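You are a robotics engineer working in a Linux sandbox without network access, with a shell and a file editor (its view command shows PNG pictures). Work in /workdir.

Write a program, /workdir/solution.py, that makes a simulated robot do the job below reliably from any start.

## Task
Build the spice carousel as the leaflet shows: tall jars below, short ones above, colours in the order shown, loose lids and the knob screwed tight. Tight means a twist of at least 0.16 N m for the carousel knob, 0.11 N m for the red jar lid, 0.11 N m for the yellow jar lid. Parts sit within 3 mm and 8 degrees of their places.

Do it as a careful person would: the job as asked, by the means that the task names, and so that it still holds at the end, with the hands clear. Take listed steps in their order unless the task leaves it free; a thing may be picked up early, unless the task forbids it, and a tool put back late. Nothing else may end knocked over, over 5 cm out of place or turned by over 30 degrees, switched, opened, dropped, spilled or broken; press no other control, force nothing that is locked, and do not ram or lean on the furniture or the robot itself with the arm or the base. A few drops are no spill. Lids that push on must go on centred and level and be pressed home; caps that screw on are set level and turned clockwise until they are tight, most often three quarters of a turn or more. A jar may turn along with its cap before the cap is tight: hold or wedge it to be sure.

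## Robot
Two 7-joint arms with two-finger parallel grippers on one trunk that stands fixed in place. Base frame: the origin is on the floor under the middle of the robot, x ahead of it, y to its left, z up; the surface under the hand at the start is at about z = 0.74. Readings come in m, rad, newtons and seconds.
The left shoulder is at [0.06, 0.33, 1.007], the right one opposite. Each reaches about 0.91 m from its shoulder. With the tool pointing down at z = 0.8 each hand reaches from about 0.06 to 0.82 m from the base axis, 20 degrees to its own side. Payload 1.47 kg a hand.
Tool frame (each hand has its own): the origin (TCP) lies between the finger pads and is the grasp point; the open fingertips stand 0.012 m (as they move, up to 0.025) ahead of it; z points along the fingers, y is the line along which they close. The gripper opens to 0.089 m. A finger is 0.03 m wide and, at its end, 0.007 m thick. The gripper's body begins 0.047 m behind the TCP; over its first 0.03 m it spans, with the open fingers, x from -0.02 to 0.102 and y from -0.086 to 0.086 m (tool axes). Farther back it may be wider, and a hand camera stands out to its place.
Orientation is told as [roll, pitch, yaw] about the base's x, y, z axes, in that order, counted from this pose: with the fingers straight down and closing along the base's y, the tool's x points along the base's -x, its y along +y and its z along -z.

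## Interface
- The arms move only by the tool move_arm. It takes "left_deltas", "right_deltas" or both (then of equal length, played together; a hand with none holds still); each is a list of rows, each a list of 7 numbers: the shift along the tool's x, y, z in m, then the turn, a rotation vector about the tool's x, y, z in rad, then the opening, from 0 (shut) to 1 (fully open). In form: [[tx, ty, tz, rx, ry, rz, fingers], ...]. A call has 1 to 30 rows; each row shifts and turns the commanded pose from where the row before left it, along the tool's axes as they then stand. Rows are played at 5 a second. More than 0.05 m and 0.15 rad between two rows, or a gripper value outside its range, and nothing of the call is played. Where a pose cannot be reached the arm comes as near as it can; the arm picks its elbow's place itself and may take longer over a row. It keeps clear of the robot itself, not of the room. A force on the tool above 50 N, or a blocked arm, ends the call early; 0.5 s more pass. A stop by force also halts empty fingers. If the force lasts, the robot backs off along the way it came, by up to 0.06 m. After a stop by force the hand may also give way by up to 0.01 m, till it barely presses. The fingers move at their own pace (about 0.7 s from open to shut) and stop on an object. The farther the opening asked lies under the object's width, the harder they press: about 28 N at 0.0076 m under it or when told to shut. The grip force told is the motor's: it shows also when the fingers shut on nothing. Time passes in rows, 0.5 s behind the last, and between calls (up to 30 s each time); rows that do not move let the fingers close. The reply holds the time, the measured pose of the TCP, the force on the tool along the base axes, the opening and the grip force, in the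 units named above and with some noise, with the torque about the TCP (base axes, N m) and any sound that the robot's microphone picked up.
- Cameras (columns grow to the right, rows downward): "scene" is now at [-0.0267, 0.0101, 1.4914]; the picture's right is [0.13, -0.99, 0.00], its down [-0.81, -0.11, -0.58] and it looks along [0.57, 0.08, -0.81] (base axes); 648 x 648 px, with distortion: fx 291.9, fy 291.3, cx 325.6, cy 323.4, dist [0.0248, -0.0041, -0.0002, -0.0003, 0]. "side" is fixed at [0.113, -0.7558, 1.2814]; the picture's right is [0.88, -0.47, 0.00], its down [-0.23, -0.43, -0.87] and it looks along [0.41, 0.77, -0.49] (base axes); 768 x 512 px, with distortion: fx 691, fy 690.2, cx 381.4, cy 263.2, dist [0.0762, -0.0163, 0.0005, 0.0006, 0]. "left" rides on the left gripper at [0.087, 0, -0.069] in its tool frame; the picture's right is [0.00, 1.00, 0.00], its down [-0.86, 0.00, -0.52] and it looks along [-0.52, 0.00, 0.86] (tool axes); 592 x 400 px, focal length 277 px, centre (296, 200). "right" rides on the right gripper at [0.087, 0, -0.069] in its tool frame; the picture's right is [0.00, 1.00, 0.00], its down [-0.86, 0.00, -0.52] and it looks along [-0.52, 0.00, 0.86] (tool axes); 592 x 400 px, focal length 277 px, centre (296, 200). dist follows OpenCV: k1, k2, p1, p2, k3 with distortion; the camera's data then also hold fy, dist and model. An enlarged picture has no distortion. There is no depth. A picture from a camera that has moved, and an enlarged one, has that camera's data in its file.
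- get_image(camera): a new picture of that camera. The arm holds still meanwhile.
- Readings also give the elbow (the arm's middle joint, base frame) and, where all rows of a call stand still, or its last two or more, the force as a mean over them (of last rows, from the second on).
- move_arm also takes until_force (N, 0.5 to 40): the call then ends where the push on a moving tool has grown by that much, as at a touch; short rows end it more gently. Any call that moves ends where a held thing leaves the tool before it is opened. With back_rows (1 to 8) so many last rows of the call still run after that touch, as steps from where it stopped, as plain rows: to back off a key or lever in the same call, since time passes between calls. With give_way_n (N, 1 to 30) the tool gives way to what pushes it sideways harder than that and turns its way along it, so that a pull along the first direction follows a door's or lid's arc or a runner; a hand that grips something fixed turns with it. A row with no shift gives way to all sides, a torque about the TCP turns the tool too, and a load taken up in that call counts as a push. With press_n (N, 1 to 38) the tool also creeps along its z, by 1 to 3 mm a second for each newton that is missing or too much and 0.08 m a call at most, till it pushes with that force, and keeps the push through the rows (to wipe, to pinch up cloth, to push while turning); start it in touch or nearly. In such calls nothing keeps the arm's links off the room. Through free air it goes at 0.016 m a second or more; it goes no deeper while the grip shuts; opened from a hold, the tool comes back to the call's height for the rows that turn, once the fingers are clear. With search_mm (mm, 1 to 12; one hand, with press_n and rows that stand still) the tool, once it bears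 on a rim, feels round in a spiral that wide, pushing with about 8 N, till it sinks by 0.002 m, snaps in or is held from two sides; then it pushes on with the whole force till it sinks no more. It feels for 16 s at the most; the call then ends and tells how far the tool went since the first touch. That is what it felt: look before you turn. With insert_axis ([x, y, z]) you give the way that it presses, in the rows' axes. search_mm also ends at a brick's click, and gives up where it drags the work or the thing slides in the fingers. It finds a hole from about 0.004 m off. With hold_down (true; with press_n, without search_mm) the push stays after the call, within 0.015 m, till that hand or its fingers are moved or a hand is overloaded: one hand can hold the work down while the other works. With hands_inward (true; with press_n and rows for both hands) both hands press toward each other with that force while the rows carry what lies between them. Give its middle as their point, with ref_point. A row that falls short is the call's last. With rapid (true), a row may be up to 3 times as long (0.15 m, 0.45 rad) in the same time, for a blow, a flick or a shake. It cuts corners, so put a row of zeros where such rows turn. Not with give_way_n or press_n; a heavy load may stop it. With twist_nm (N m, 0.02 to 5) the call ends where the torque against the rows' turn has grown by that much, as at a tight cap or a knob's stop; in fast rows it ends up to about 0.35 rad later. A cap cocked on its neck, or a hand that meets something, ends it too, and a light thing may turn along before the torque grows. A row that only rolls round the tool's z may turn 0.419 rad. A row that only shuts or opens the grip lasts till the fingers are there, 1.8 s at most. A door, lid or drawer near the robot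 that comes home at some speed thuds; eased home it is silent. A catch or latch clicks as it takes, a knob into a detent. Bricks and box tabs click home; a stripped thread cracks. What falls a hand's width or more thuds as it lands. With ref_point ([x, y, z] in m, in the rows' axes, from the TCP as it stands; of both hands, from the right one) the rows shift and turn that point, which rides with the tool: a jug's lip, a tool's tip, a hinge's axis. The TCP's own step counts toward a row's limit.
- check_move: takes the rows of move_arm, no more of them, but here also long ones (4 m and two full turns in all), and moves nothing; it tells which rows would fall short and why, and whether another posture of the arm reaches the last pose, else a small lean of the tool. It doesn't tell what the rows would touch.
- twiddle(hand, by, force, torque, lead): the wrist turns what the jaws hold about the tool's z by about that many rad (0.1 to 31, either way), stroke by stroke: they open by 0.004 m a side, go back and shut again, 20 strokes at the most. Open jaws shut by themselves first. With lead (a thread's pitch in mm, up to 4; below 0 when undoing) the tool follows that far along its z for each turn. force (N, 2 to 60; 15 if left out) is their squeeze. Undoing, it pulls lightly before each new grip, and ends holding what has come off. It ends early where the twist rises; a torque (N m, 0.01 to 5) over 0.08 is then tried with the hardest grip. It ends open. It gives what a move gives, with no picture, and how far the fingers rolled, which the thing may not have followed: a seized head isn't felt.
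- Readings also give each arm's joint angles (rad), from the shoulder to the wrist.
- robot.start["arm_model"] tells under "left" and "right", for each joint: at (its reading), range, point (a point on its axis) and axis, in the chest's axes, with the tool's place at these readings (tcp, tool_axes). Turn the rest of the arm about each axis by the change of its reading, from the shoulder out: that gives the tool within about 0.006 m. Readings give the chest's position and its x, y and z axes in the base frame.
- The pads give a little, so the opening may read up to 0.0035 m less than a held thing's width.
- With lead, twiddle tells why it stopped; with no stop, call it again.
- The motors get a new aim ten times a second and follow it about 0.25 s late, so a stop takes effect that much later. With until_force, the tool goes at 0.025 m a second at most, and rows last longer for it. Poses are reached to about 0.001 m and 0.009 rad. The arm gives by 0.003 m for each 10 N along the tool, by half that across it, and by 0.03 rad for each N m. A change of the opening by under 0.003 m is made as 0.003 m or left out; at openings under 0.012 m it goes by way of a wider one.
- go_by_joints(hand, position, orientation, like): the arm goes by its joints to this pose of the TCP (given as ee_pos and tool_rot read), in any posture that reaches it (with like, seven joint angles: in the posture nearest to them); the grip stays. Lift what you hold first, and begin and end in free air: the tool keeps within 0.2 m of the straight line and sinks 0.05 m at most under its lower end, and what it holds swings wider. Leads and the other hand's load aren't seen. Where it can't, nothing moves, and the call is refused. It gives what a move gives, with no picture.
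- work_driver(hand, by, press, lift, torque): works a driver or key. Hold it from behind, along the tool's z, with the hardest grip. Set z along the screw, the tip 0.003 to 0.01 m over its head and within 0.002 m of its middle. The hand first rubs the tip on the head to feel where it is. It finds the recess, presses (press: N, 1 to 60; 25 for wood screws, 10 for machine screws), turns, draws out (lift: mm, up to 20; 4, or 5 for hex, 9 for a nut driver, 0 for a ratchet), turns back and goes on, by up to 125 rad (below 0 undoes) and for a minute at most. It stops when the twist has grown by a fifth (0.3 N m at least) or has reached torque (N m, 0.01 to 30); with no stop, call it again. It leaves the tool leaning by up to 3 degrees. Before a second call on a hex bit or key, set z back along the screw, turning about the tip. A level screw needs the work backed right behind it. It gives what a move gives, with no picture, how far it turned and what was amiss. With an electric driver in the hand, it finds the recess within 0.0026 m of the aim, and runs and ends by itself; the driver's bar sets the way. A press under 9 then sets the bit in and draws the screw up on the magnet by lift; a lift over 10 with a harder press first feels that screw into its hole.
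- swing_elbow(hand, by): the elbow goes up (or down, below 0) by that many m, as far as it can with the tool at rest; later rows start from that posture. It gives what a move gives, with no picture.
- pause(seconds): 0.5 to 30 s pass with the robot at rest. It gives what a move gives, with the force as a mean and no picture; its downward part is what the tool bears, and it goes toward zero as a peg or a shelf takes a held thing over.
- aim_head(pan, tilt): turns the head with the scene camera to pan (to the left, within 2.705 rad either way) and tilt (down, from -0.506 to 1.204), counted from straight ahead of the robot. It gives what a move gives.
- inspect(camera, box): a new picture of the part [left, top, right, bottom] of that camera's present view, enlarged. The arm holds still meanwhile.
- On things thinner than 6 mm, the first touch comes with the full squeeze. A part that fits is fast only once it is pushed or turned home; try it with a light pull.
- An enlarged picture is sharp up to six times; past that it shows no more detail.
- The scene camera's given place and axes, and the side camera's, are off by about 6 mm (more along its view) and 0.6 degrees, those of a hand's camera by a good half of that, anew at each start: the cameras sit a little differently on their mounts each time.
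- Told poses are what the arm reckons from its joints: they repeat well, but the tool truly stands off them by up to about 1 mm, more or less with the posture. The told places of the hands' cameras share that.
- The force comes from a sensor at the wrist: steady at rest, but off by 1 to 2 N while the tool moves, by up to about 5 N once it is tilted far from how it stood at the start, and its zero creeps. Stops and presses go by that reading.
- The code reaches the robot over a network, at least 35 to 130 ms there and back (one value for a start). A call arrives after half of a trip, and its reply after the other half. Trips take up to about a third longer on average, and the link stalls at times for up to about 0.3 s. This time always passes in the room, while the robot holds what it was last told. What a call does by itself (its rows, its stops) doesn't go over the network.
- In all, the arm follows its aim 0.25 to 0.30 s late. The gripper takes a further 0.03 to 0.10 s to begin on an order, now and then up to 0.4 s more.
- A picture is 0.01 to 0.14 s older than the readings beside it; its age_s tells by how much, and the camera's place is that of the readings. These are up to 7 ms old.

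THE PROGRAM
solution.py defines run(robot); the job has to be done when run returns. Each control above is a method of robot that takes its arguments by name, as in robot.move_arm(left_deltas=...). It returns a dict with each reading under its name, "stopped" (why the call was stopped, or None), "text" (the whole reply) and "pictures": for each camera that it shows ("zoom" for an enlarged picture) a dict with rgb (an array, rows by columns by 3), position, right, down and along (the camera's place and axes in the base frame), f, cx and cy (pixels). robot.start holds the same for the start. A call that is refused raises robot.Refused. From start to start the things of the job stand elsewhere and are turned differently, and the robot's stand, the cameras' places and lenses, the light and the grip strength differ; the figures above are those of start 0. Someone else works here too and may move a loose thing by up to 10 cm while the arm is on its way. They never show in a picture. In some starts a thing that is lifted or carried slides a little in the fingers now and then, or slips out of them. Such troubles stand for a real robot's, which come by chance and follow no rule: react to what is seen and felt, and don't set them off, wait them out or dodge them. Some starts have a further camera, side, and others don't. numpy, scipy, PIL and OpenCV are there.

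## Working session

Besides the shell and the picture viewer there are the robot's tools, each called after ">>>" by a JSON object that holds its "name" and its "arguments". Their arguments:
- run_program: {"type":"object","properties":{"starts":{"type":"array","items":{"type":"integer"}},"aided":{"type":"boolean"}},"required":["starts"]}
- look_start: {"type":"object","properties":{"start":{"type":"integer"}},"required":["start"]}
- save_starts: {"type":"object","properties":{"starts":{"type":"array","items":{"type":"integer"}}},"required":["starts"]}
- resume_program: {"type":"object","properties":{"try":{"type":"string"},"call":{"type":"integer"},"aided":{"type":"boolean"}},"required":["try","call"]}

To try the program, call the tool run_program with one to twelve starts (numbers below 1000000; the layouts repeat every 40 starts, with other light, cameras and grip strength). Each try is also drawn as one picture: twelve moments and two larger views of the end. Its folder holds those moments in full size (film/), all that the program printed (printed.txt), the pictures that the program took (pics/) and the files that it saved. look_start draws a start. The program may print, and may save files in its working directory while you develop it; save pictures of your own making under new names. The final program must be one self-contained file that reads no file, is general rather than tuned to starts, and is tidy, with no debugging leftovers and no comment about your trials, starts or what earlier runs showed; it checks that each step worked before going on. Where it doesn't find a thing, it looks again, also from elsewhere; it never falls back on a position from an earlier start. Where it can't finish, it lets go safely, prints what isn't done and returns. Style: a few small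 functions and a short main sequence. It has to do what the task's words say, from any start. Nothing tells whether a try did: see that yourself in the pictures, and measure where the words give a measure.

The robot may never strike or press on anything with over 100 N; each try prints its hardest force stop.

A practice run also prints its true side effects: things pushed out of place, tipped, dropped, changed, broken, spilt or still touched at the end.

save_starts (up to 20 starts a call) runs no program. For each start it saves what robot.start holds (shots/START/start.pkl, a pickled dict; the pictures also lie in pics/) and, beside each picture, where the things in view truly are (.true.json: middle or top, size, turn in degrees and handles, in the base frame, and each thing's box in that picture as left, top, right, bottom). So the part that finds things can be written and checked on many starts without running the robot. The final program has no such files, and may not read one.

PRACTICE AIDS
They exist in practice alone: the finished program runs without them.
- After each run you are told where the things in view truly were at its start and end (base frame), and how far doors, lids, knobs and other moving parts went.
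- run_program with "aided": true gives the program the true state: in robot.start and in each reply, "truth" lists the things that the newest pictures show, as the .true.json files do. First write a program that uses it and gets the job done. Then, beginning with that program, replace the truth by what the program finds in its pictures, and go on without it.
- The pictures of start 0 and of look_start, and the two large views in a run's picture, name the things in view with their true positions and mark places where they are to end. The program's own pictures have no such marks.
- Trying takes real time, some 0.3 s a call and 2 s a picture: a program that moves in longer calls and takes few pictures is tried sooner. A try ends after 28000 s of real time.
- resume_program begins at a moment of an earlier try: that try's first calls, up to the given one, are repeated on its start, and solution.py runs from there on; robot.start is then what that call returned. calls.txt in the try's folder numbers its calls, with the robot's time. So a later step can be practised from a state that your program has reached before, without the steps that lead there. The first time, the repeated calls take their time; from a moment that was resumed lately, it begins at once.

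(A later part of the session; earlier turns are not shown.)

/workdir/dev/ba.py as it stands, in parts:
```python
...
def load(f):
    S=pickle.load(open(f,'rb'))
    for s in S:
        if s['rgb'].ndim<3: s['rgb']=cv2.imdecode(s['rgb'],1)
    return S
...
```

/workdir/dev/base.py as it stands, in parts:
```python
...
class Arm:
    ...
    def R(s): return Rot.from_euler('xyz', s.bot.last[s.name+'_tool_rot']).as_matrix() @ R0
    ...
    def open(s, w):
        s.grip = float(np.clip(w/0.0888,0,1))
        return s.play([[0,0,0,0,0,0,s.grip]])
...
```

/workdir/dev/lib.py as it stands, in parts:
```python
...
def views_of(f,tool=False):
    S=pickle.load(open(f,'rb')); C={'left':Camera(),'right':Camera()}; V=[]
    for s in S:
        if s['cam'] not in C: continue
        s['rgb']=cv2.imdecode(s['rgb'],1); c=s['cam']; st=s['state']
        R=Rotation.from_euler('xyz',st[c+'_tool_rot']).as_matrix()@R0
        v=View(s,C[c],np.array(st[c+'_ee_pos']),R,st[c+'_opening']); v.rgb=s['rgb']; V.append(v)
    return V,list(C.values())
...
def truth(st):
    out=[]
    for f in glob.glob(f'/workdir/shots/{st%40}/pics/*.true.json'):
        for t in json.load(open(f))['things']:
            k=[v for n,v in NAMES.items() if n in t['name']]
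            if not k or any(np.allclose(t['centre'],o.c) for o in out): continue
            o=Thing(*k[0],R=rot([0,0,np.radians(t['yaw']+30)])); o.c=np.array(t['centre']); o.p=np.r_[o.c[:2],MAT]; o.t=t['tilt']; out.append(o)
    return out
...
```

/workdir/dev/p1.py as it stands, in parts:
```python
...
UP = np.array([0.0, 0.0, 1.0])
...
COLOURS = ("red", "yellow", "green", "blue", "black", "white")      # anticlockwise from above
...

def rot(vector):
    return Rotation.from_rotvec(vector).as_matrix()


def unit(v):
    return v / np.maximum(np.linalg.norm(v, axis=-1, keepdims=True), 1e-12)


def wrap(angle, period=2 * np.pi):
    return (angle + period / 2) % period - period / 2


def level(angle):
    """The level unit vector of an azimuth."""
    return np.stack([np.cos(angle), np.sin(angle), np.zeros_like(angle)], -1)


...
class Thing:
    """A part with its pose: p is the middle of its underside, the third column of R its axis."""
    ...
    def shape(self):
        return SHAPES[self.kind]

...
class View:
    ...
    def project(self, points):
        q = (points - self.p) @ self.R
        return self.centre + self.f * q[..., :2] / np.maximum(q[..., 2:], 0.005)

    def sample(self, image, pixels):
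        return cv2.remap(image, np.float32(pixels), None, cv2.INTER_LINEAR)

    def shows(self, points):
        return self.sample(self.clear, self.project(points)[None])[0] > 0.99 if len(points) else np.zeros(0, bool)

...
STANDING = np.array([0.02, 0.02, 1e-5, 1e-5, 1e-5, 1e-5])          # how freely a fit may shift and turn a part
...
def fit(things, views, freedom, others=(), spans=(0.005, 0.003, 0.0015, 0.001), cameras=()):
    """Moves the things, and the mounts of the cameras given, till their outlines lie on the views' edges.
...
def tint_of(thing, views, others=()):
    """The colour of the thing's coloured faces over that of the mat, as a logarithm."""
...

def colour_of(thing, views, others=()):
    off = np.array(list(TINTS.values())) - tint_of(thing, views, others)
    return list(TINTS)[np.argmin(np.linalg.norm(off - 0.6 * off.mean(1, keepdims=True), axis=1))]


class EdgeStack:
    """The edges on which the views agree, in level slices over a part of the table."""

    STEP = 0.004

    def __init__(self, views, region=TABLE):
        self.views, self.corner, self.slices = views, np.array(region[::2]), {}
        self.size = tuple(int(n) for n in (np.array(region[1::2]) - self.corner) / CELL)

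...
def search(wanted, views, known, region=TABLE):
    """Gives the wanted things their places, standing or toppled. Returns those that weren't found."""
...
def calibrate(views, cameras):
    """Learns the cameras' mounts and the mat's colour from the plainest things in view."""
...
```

```bash
cd /workdir/dev; python3 - <<'E'
s=open('p1.py').read()
a=s.index('TINTS = '); b=s.index('\n\ndef rot(')
s=s[:a]+'HUES = {"red": 0.0, "wood": 0.75, "yellow": 1.35, "green": 2.4, "blue": -2.05}\n'+s[b:]
a=s.index('def colour_of('); b=s.index('class EdgeStack')
s=s[:a]+'''def colour_of(thing, views, others=()):
    r, g, b = tint_of(thing, views, others)
    if np.hypot(r - g, g - b) < 0.15:
        return "white" if r + g + b > -0.7 else "black"
    return min(HUES, key=lambda name: abs(wrap(HUES[name] - np.arctan2(g - b, r - g))))


'''+s[b:]
s+='''
def parts():
    T=[Thing("foot"),Thing("ring","white"),Thing("sleeve"),Thing("tray"),Thing("tray"),Thing("knob"),Thing("lid","red"),Thing("lid","red"),Thing("lid","yellow")]
    T+=[Thing("open tall" if c in ("red","yellow") else "tall",c) for c in COLOURS]+[Thing("open short" if c=="red" else "short",c) for c in COLOURS]
    return T
'''
open('p1.py','w').write(s)
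E
cat > t.py <<'E'
from lib import *
import p1
p1.VERBOSE=len(sys.argv)==2
for st in map(int,sys.argv[1:]):
    V,C=views_of(f'../runs/028_start{st}/survey.pkl'); TT=truth(st)
    t0=time.time(); q=calibrate(V,C); T=parts(); miss=search(T,V,[])
    print(st,round(time.time()-t0,1),'missing',[str(t) for t in miss])
    T=[t for t in T if t not in miss]
    for t in T:
        o=[o for o in TT if o.kind==t.kind and o.colour in (t.colour,None,'wood')]
        if o:
            o=min(o,key=lambda o:np.linalg.norm(o.c-t.middle)); d=(t.middle-o.c)*1000
            if abs(d).max()>1.8 or t.tilt>0 or o.t>1: print('   ',t,t.middle,d.round(1),round(np.degrees(t.tilt),1),o.t,t.R[:,2].round(2))
        elif t.tilt>0: print('   ',t,t.middle,round(np.degrees(t.tilt),1))
    pickle.dump(T,open(f'lay{st}.pkl','wb'))
E
python3 t.py 0 3 4 13 14 24 29 31 33 34 36
```

```text
0 15.8 missing ['knob', 'tall jar (blue)']
    foot [0.624 0.088 0.828] [-0.3 -1.  -2.8] 0.0 0 [-0.  0.  1.]
    sleeve [ 0.489 -0.171  0.781] [-0.3 -0.7  0. ] 0.0 0 [ 0. -0.  1.]
    tray [ 0.636 -0.127  0.761] [-0.8 -0.7  0. ] 0.0 0 [0. 0. 1.]
    tray [0.725 0.326 0.761] [ 0.4 -0.3  0. ] 0.0 0 [0. 0. 1.]
    lid [ 0.405 -0.075  0.753] 0.0
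    open tall jar (red) [0.449 0.333 0.787] [ 0.1 -0.2 -0. ] 0.0 0 [-0. -0.  1.]
    open tall jar (yellow) [0.566 0.225 0.787] [-0.2 -0.5  0. ] 0.0 0 [-0.  0.  1.]
    tall jar (black) [0.429 0.483 0.788] [ 54.9 183.3   0. ] 0.0 0 [-0. -0.  1.]
    tall jar (white) [0.362 0.399 0.788] [-0.  -0.2 -0. ] 0.0 0 [0. 0. 1.]
    open short jar (red) [ 0.578 -0.291  0.772] [-0.7 -1.9  0. ] 0.0 0 [ 0. -0.  1.]
    short jar (green) [ 0.495 -0.033  0.773] [ 0.  -0.3  0. ] 0.0 0 [-0. -0.  1.]
3 15.7 missing ['knob']
    foot [0.61  0.053 0.825] [-0.   0.  -5.7] 0.2 0 [-0.  0.  1.]
    tray [ 0.618 -0.176  0.761] [-0.1 -0.4  0. ] 0.0 0 [0. 0. 1.]
    tray [0.636 0.355 0.761] [-0.3  0.3 -0. ] 0.0 0 [0. 0. 1.]
    lid [ 0.4   -0.107  0.753] 0.0
    open tall jar (red) [0.489 0.363 0.787] [-0.3  0.3 -0. ] 0.0 0 [-0. -0.  1.]
    tall jar (green) [0.368 0.322 0.788] [-0.4  0.1  0. ] 0.0 0 [-0.  0.  1.]
    tall jar (blue) [0.673 0.196 0.788] [-0.   0.1 -0. ] 0.0 0 [-0.  0.  1.]
    tall jar (black) [0.36  0.203 0.788] [-0.7  0.3  0. ] 0.0 0 [0. 0. 1.]
    tall jar (white) [0.433 0.541 0.779] [0.6 0.1 1.1] 60.1 61 [0.1  0.86 0.5 ]
    short jar (blue) [ 0.488 -0.402  0.769] [-0.  -2.  -2.1] 2.9 12 [ 0.01 -0.05  1.  ]
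    short jar (black) [ 0.38  -0.188  0.773] [-0.4 -0.2  0. ] 0.0 0 [-0.  0.  1.]
4 19.8 missing ['knob']
    foot [ 0.744 -0.034  0.826] [-2.4  0.1 -4.8] 0.7 0 [-0.01 -0.01  1.  ]
    sleeve [ 0.555 -0.084  0.781] [-0.7  0.3  0. ] 0.0 0 [-0. -0.  1.]
    tray [ 0.729 -0.246  0.761] [-2.   0.5  0. ] 0.0 0 [ 0. -0.  1.]
    tray [0.78  0.263 0.761] [-0.1 -0.5 -0. ] 0.0 0 [0. 0. 1.]
    lid [ 0.511 -0.186  0.755] 5.0
    lid [0.599 0.01  0.753] 0.0
    open tall jar (red) [0.497 0.231 0.787] [0.2 0.8 0. ] 0.0 0 [-0. -0.  1.]
    open tall jar (yellow) [0.558 0.247 0.787] [-0.6 -0.1  0. ] 0.0 0 [ 0. -0.  1.]
    tall jar (blue) [0.631 0.355 0.788] [ 0.5  0.  -0. ] 0.0 0 [-0. -0.  1.]
    tall jar (black) [0.621 0.183 0.788] [-0.2  0.4  0. ] 0.0 0 [-0.  0.  1.]
    open short jar (red) [ 0.609 -0.477  0.771] [-1.9 -0.3  1.4] 13.5 15 [-0.02 -0.23  0.97]
    short jar (yellow) [ 0.495 -0.413  0.773] [-0.  -2.9 -0. ] 9.6 0 [-0.02  0.16  0.99]
    short jar (blue) [ 0.637 -0.382  0.773] [-1.9  0.6 -0. ] 0.0 0 [-0.  0.  1.]
    short jar (black) [ 0.509 -0.265  0.773] [-0.5  1.   0. ] 0.0 0 [-0.  0.  1.]
13 16.9 missing []
    foot [ 0.77  -0.043  0.826] [-2.1 -0.  -4.8] 0.5 0 [-0.01 -0.01  1.  ]
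    sleeve [ 0.592 -0.137  0.781] [-0.4  0.5  0. ] 0.0 0 [ 0. -0.  1.]
    tray [ 0.777 -0.257  0.761] [-0.7  0.6  0. ] 0.0 0 [ 0. -0.  1.]
    tray [0.865 0.187 0.761] [-0.8 -1.   0. ] 0.0 0 [ 0. -0.  1.]
    knob [ 0.934 -0.097  0.774] 17.1
    lid [0.584 0.073 0.753] 0.0
    open tall jar (red) [0.661 0.337 0.787] [ 0.4 -0.5 -0. ] 0.0 0 [-0. -0.  1.]
    open tall jar (yellow) [0.643 0.079 0.787] [-0.7 -0.6  0. ] 0.0 0 [-0.  0.  1.]
    tall jar (green) [0.582 0.446 0.778] [ 1.3  0.2 -1.5] 57.3 59 [-0.04  0.84  0.54]
    tall jar (black) [0.749 0.352 0.788] [ 0.6 -0.9 -0. ] 0.0 0 [-0.  0.  1.]
    tall jar (white) [0.537 0.177 0.788] [0.2 0.2 0. ] 0.0 0 [-0.  0.  1.]
14 8.4 missing []
    foot [0.801 0.1   0.826] [-0.6  0.8 -5.5] 0.2 0 [-0.  0.  1.]
    sleeve [ 0.558 -0.277  0.781] [-1.1 -0.1  0. ] 0.0 0 [-0.  0.  1.]
    tray [ 0.788 -0.115  0.761] [-0.2  0.5  0. ] 0.0 0 [0. 0. 1.]
    tray [0.858 0.346 0.761] [ 0.5  0.9 -0. ] 0.0 0 [0. 0. 1.]
    knob [0.571 0.067 0.776] 0.0
    lid [0.555 0.188 0.753] 0.0
    open tall jar (red) [0.596 0.12  0.787] [-0.3 -0.2  0. ] 0.0 0 [-0.  0.  1.]
    open tall jar (yellow) [0.559 0.487 0.787] [0. 1. 0.] 0.0 0 [-0. -0.  1.]
    tall jar (green) [0.624 0.492 0.788] [0.3 0.1 0. ] 0.0 0 [-0. -0.  1.]
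    tall jar (black) [0.571 0.008 0.788] [-0.6  0.6  0. ] 0.0 0 [-0. -0.  1.]
    tall jar (white) [0.699 0.444 0.788] [-0.5  1.2  0. ] 0.0 0 [-0. -0.  1.]
    short jar (green) [ 0.65  -0.054  0.773] [-0.3  0.3 -0. ] 0.0 0 [ 0. -0.  1.]
    short jar (blue) [ 0.664 -0.394  0.771] [-0.1 -0.9  1.5] 7.9 10 [-0.01 -0.14  0.99]
    short jar (white) [ 0.6   -0.363  0.773] 0.0
24 14.9 missing ['tall jar (black)']
    foot [0.736 0.112 0.825] [ 0.5 -0.4 -6.3] 0.2 0 [-0.  0.  1.]
    tray [ 0.759 -0.22   0.761] [-0.1 -0.4 -0. ] 0.0 0 [0. 0. 1.]
    tray [0.746 0.315 0.761] [-0.1 -0.3 -0. ] 0.0 0 [0. 0. 1.]
    knob [ 0.926 -0.238  0.778] 19.6
    lid [ 0.725 -0.057  0.751] 4.4
    open tall jar (red) [0.614 0.367 0.787] [ 0.4 -0.4  0. ] 0.0 0 [-0. -0.  1.]
    open tall jar (yellow) [0.526 0.095 0.787] [-0.3 -0.1 -0. ] 0.0 0 [-0.  0.  1.]
    tall jar (green) [0.667 0.449 0.788] [ 0.3 -0.1 -0. ] 0.0 0 [-0. -0.  1.]
    tall jar (blue) [0.546 0.528 0.788] [0.4 0.7 0. ] 0.0 0 [-0.  0.  1.]
    tall jar (white) [0.533 0.363 0.788] [0.4 0.3 0. ] 0.0 0 [ 0. -0.  1.]
    open short jar (red) [ 0.607 -0.09   0.772] [ 0.1 -0.5 -0. ] 0.0 0 [-0. -0.  1.]
    short jar (blue) [ 0.618 -0.296  0.773] [-0.7 -0.8 -0. ] 0.0 0 [-0.  0.  1.]
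29 15.6 missing []
    foot [ 0.693 -0.004  0.825] [ 0.4 -0.  -5.6] 0.1 0 [-0. -0.  1.]
    tray [ 0.702 -0.219  0.761] [-0.1  0.   0. ] 0.0 0 [0. 0. 1.]
    tray [0.785 0.22  0.761] [ 0.1  0.6 -0. ] 0.0 0 [0. 0. 1.]
    knob [ 0.86  -0.385  0.774] 14.2
    lid [ 0.481 -0.02   0.753] 0.0
    open tall jar (red) [0.607 0.135 0.787] [ 0.5 -0.4  0. ] 0.0 0 [-0.  0.  1.]
    open tall jar (yellow) [0.568 0.208 0.787] [ 0.2 -0.   0. ] 0.0 0 [-0.  0.  1.]
    tall jar (green) [0.57  0.513 0.762] [ 3.5 12.   1. ] 93.5 90 [ 0.27  0.96 -0.06]
    tall jar (blue) [0.527 0.363 0.788] [0.2 0.4 0. ] 0.0 0 [-0. -0.  1.]
    tall jar (black) [0.474 0.101 0.788] [ 0.4 -0.4  0. ] 0.0 0 [0. 0. 1.]
    open short jar (red) [ 0.57  -0.197  0.772] [ 0.1  0.  -0. ] 0.0 0 [-0. -0.  1.]
    short jar (yellow) [ 0.654 -0.375  0.773] [-0.5  0.6 -0. ] 0.0 0 [-0.  0.  1.]
    short jar (green) [ 0.563 -0.123  0.773] [0.7 0.  0. ] 0.0 0 [-0.  0.  1.]
    short jar (blue) [ 0.508 -0.453  0.768] [-0.1 -1.8 -2.7] 3.1 15 [ 0.02 -0.05  1.  ]
31 18.6 missing ['tall jar (black)', 'open short jar (red)']
    foot [0.671 0.001 0.825] [ 0.4  0.  -5.9] 0.1 0 [0. 0. 1.]
    sleeve [0.732 0.62  0.773] [174.8 930.9  -7.9] 4.3 0 [-0.04 -0.06  1.  ]
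    tray [ 0.679 -0.215  0.761] [-0.4 -0.6 -0. ] 0.0 0 [0. 0. 1.]
    tray [0.746 0.198 0.761] [ 0.6 -0.6 -0. ] 0.0 0 [0. 0. 1.]
    knob [ 0.563 -0.369  0.771] 15.9
    open tall jar (red) [0.451 0.241 0.787] [-0.3  0.   0. ] 0.0 0 [ 0. -0.  1.]
    open tall jar (yellow) [0.545 0.317 0.787] [-0.4  0.1  0. ] 0.0 0 [-0.  0.  1.]
    tall jar (green) [0.653 0.391 0.788] [-0.  -0.4  0. ] 0.0 0 [-0. -0.  1.]
    tall jar (blue) [0.461 0.365 0.788] [-0.2  0.2  0. ] 0.0 0 [ 0. -0.  1.]
    tall jar (white) [0.54  0.19  0.788] [-0.1  0.2  0. ] 0.0 0 [-0. -0.  1.]
    short jar (yellow) [ 0.534 -0.238  0.773] [ 0.1 -0.6  0. ] 0.0 0 [-0.  0.  1.]
    short jar (green) [ 0.54  -0.117  0.773] [-0.3 -0.4  0. ] 0.0 0 [-0.  0.  1.]
    short jar (blue) [ 0.646 -0.346  0.773] [ 0.1 -1.7 -0. ] 0.0 0 [-0.  0.  1.]
    short jar (white) [ 0.496 -0.424  0.773] 0.0
33 14.7 missing ['tall jar (black)']
    foot [0.63  0.041 0.825] [-0.  -0.3 -5.8] 0.1 0 [0. 0. 1.]
    sleeve [0.436 0.022 0.781] [-0.2 -0.9  0. ] 0.0 0 [-0. -0.  1.]
    tray [ 0.636 -0.174  0.761] [ 0.  -0.2  0. ] 0.0 0 [ 0. -0.  1.]
    tray [0.678 0.281 0.761] [ 0.3  0.1 -0. ] 0.0 0 [0. 0. 1.]
    knob [ 0.374 -0.017  0.761] 82.2
    open tall jar (red) [0.493 0.382 0.787] [ 0.3 -0.7 -0. ] 0.0 0 [-0. -0.  1.]
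    open tall jar (yellow) [0.502 0.163 0.787] [ 0.2 -0.7 -0. ] 0.0 0 [-0.  0.  1.]
    tall jar (blue) [0.4   0.387 0.788] [0.4 0.  0. ] 0.0 0 [0. 0. 1.]
    tall jar (white) [0.386 0.295 0.788] [-0.3 -0.6 -0. ] 0.0 0 [ 0. -0.  1.]
    open short jar (red) [ 0.496 -0.157  0.772] [-0.6 -0.8  0. ] 0.0 0 [-0.  0.  1.]
    short jar (yellow) [ 0.567 -0.368  0.773] [-0.5  0.2 -0. ] 0.0 0 [-0.  0.  1.]
    short jar (black) [ 0.416 -0.195  0.773] [-0.2 -0.2  0. ] 0.0 0 [0. 0. 1.]
34 11.4 missing []
    foot [0.773 0.094 0.827] [-0.8  1.1 -4.1] 1.3 0 [-0.01  0.02  1.  ]
    ring [0.559 0.15  0.75 ] [0.8 0.3 0. ] 0.0 0 [0. 0. 1.]
    tray [ 0.787 -0.122  0.761] [ 1.3  0.1 -0. ] 0.0 0 [0. 0. 1.]
    tray [0.845 0.317 0.761] [-0.4  0.9  0. ] 0.0 0 [0. 0. 1.]
    knob [0.922 0.033 0.78 ] 7.8
    open tall jar (red) [0.609 0.603 0.758] [-0.5 15.3 -2.7] 92.8 90 [-0.05  1.   -0.05]
    open tall jar (yellow) [0.643 0.211 0.787] [0.1 0.4 0. ] 0.0 0 [-0.  0.  1.]
    tall jar (green) [0.545 0.516 0.788] [-0.9  0.2  0. ] 0.0 0 [ 0. -0.  1.]
    tall jar (blue) [0.717 0.468 0.788] [0.1 0.5 0. ] 0.0 0 [-0. -0.  1.]
    tall jar (black) [0.622 0.141 0.788] [0.  0.1 0. ] 0.0 0 [-0.  0.  1.]
    tall jar (white) [0.677 0.276 0.788] [ 0.2 -0.   0. ] 0.0 0 [-0.  0.  1.]
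    open short jar (red) [ 0.661 -0.183  0.772] [ 0.9  0.6 -0. ] 0.0 0 [-0.  0.  1.]
    short jar (yellow) [ 0.534 -0.288  0.773] [ 1.   0.1 -0. ] 0.0 0 [-0.  0.  1.]
    short jar (green) [ 0.646 -0.029  0.773] [ 1.1  0.3 -0. ] 0.0 0 [-0.  0.  1.]
    short jar (black) [ 0.585 -0.166  0.773] [ 0.5  0.4 -0. ] 0.0 0 [-0.  0.  1.]
    short jar (white) [ 0.684 -0.265  0.773] 0.0
36 17.0 missing []
    foot [0.71  0.002 0.825] [ 0.4 -0.7 -5.7] 0.2 0 [ 0. -0.  1.]
    tray [ 0.72  -0.212  0.761] [ 0.  -0.3  0. ] 0.0 0 [0. 0. 1.]
    tray [0.76  0.202 0.761] [ 0.5 -0.3 -0. ] 0.0 0 [0. 0. 1.]
    knob [ 0.88  -0.377  0.775] 14.4
    lid [0.58  0.256 0.753] 0.0
    open tall jar (red) [0.705 0.365 0.787] [ 0.6 -0.3  0. ] 0.0 0 [-0. -0.  1.]
    open tall jar (yellow) [0.592 0.186 0.787] [ 0.4 -0.1  0. ] 0.0 0 [-0. -0.  1.]
    tall jar (green) [0.556 0.502 0.778] [ 0.7  0.5 -2. ] 55.3 56 [0.03 0.82 0.57]
    tall jar (blue) [0.466 0.369 0.788] [0.4 0.1 0. ] 0.0 0 [-0.  0.  1.]
    tall jar (black) [0.5   0.163 0.788] [ 0.4 -0.   0. ] 0.0 0 [-0.  0.  1.]
    tall jar (white) [0.5   0.243 0.788] [0.3 0.1 0. ] 0.0 0 [-0. -0.  1.]
    open short jar (red) [ 0.496 -0.163  0.772] [ 0.1 -0.1  0. ] 0.0 0 [-0. -0.  1.]
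    short jar (blue) [ 0.579 -0.306  0.773] [-0.1 -0.   0. ] 0.0 0 [-0.  0.  1.]
    short jar (black) [ 0.586 -0.228  0.773] [ 0.1 -0.3  0. ] 0.0 0 [-0. -0.  1.]
    short jar (white) [ 0.529 -0.447  0.771] 4.6
```

```bash
cd /workdir/dev; python3 - <<'E'
from lib import *
S=pickle.load(open('../runs/010_start0/geo.pkl','rb'))
ims=[]
for i,s in enumerate(S):
    im=cv2.imdecode(s['rgb'],1)[...,::-1].copy(); im=cv2.resize(im,(296,200),interpolation=cv2.INTER_AREA); cv2.putText(im,f"{i} {s['cam']}",(5,20),0,0.6,(0,255,0),2); ims.append(im)
while len(ims)%6: ims.append(ims[0]*0)
cv2.imwrite('a.png',np.vstack([np.hstack(ims[i:i+6]) for i in range(0,len(ims),6)]))
E
```

```text
(no output)
```

View /workdir/dev/a.png

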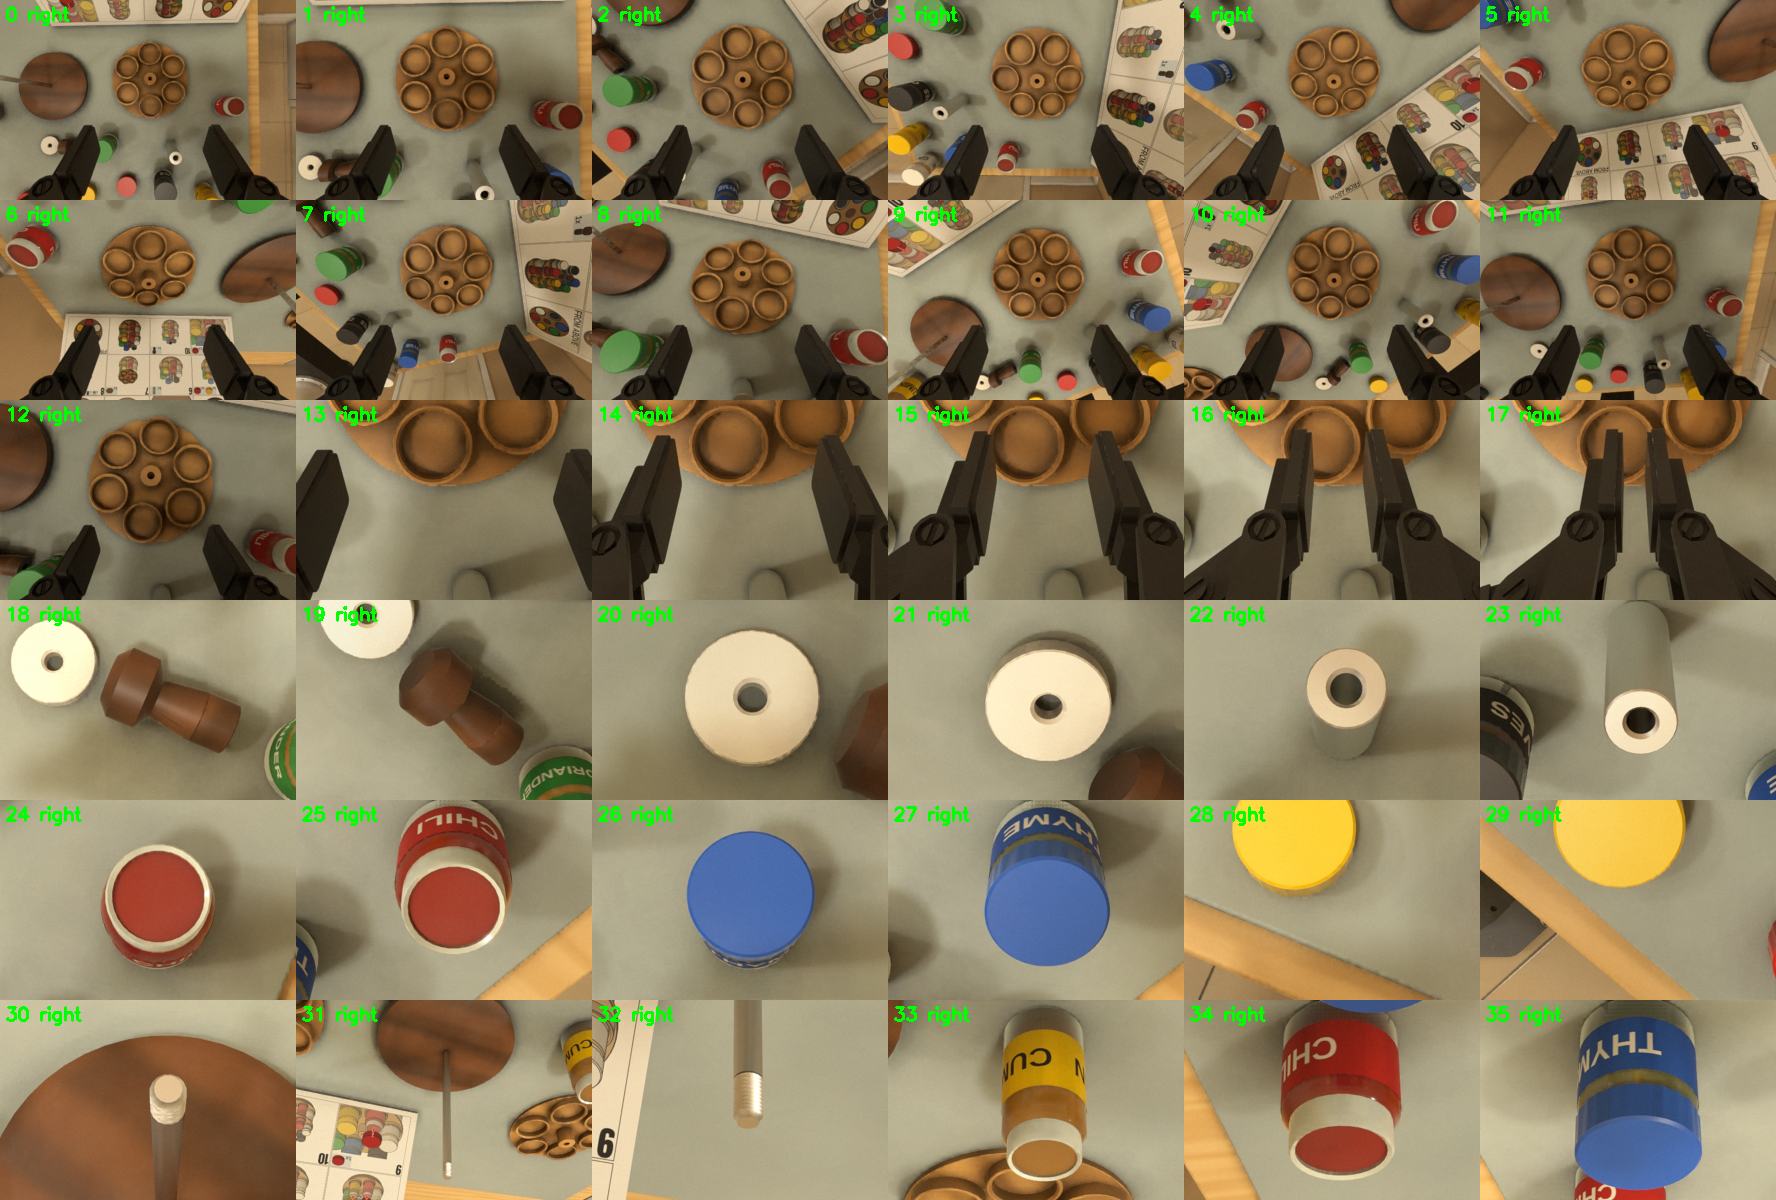

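```bash
cd /workdir/dev; cat > t.py <<'E'
from lib import *
from collections import defaultdict
acc=defaultdict(lambda:0); cnt=defaultdict(lambda:0)
RNG={'foot':(60,80,0,24),'tray':(75,90,0,10),'tall':(14,26,-2,88),'open tall':(12,26,-2,88),'short':(14,26,-2,58),'open short':(12,26,-2,58),'ring':(2,24,0,12),'sleeve':(2,14,62,74)}
for st in (0,3,13,14,24,29,33,34,36):
    V,C=views_of(f'../runs/028_start{st}/survey.pkl'); T=[t for t in truth(st) if t.t<2]
    fit(T,V,STANDING,T,(0.007,0.005,0.003,0.0015,0.001),C)
    pickle.dump([c.mount for c in C],open(f'mount{st}.pkl','wb'))
    for t in T:
        r0,r1,z0,z1=RNG[t.kind]; r,z=np.meshgrid(np.arange(r0,r1,.25)/1000,np.arange(z0,z1,.25)/1000)
        for v in V:
            a=np.linspace(0,2*np.pi,20,endpoint=False)
            for b in a:
                e=level(b); P=t.p+r[...,None]*e+z[...,None]*UP
                top=t.p+t.shape.r.max()*e+t.shape.height*0.5*UP
                if not v.shows(top[None])[0]: continue
                facing=(v.p-top)@e>0.08
                u=v.project(P); tt=unit(v.project(P[0,0]+1e-4*level(b+np.pi/2))-u[0,0]); n=tt[::-1]*[1,-1]
                g=np.linalg.norm(v.sample(v.image,u+0.5*n)-v.sample(v.image,u-0.5*n),axis=2)
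                w=np.where(facing|(z>t.shape.height-0.003 if t.kind!='foot' else z>0.009)|(t.kind=='tray'),1.,0)
                acc[t.kind]+=np.minimum(g,0.3)*w; cnt[t.kind]+=w
ims=[]
for k in RNG:
    m=acc[k]/cnt[k]; r0,r1,z0,z1=RNG[k]
    pk=np.argwhere((m>=cv2.dilate(m,np.ones((9,9))))&(m>0.05))
    print(k,[(r0+j/4,z0+i/4,round(float(m[i,j]),2)) for i,j in pk.tolist() if 0<j<m.shape[1]-1])
    im=np.zeros((360,100),np.uint8); im[:m.shape[0],:m.shape[1]]=np.clip(m/0.25*255,0,255); ims.append(im[::-1])
cv2.imwrite('a.png',cv2.resize(np.hstack(ims),None,fx=2,fy=2))
E
python3 t.py
```

```text
foot [(75.5, 5.5, 0.28), (73.25, 8.25, 0.23), (75.0, 11.75, 0.24)]
tray [(85.5, 2.0, 0.21), (81.75, 9.75, 0.15)]
tall [(20.75, 1.0, 0.12), (21.25, 17.5, 0.23), (15.5, 21.0, 0.17), (16.75, 24.75, 0.17), (21.25, 30.25, 0.19), (21.75, 41.5, 0.2), (21.0, 51.75, 0.19), (22.0, 71.75, 0.16), (21.5, 83.5, 0.22)]
open tall [(20.5, 1.0, 0.12), (20.5, 17.0, 0.26), (15.25, 22.0, 0.17), (17.0, 28.0, 0.17), (21.5, 30.25, 0.22), (21.0, 39.75, 0.21), (21.25, 53.0, 0.19), (18.25, 69.75, 0.28), (14.0, 79.0, 0.26), (15.25, 81.25, 0.27)]
short [(16.5, -2.0, 0.23), (14.5, 8.75, 0.18), (20.75, 10.75, 0.27), (23.0, 20.75, 0.22), (21.0, 26.75, 0.21), (14.5, 32.5, 0.13), (23.75, 36.5, 0.17), (21.0, 41.0, 0.14), (21.5, 53.5, 0.22)]
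open short [(16.5, -2.0, 0.24), (21.0, 11.0, 0.26), (23.0, 18.25, 0.23), (22.25, 29.5, 0.18), (17.75, 38.75, 0.29), (13.75, 48.75, 0.27), (15.25, 50.5, 0.27)]
ring [(19.0, 5.0, 0.27), (20.0, 7.75, 0.28), (4.0, 8.0, 0.28)]
sleeve [(10.0, 67.0, 0.22), (4.0, 68.5, 0.27), (11.5, 69.25, 0.2)]
```

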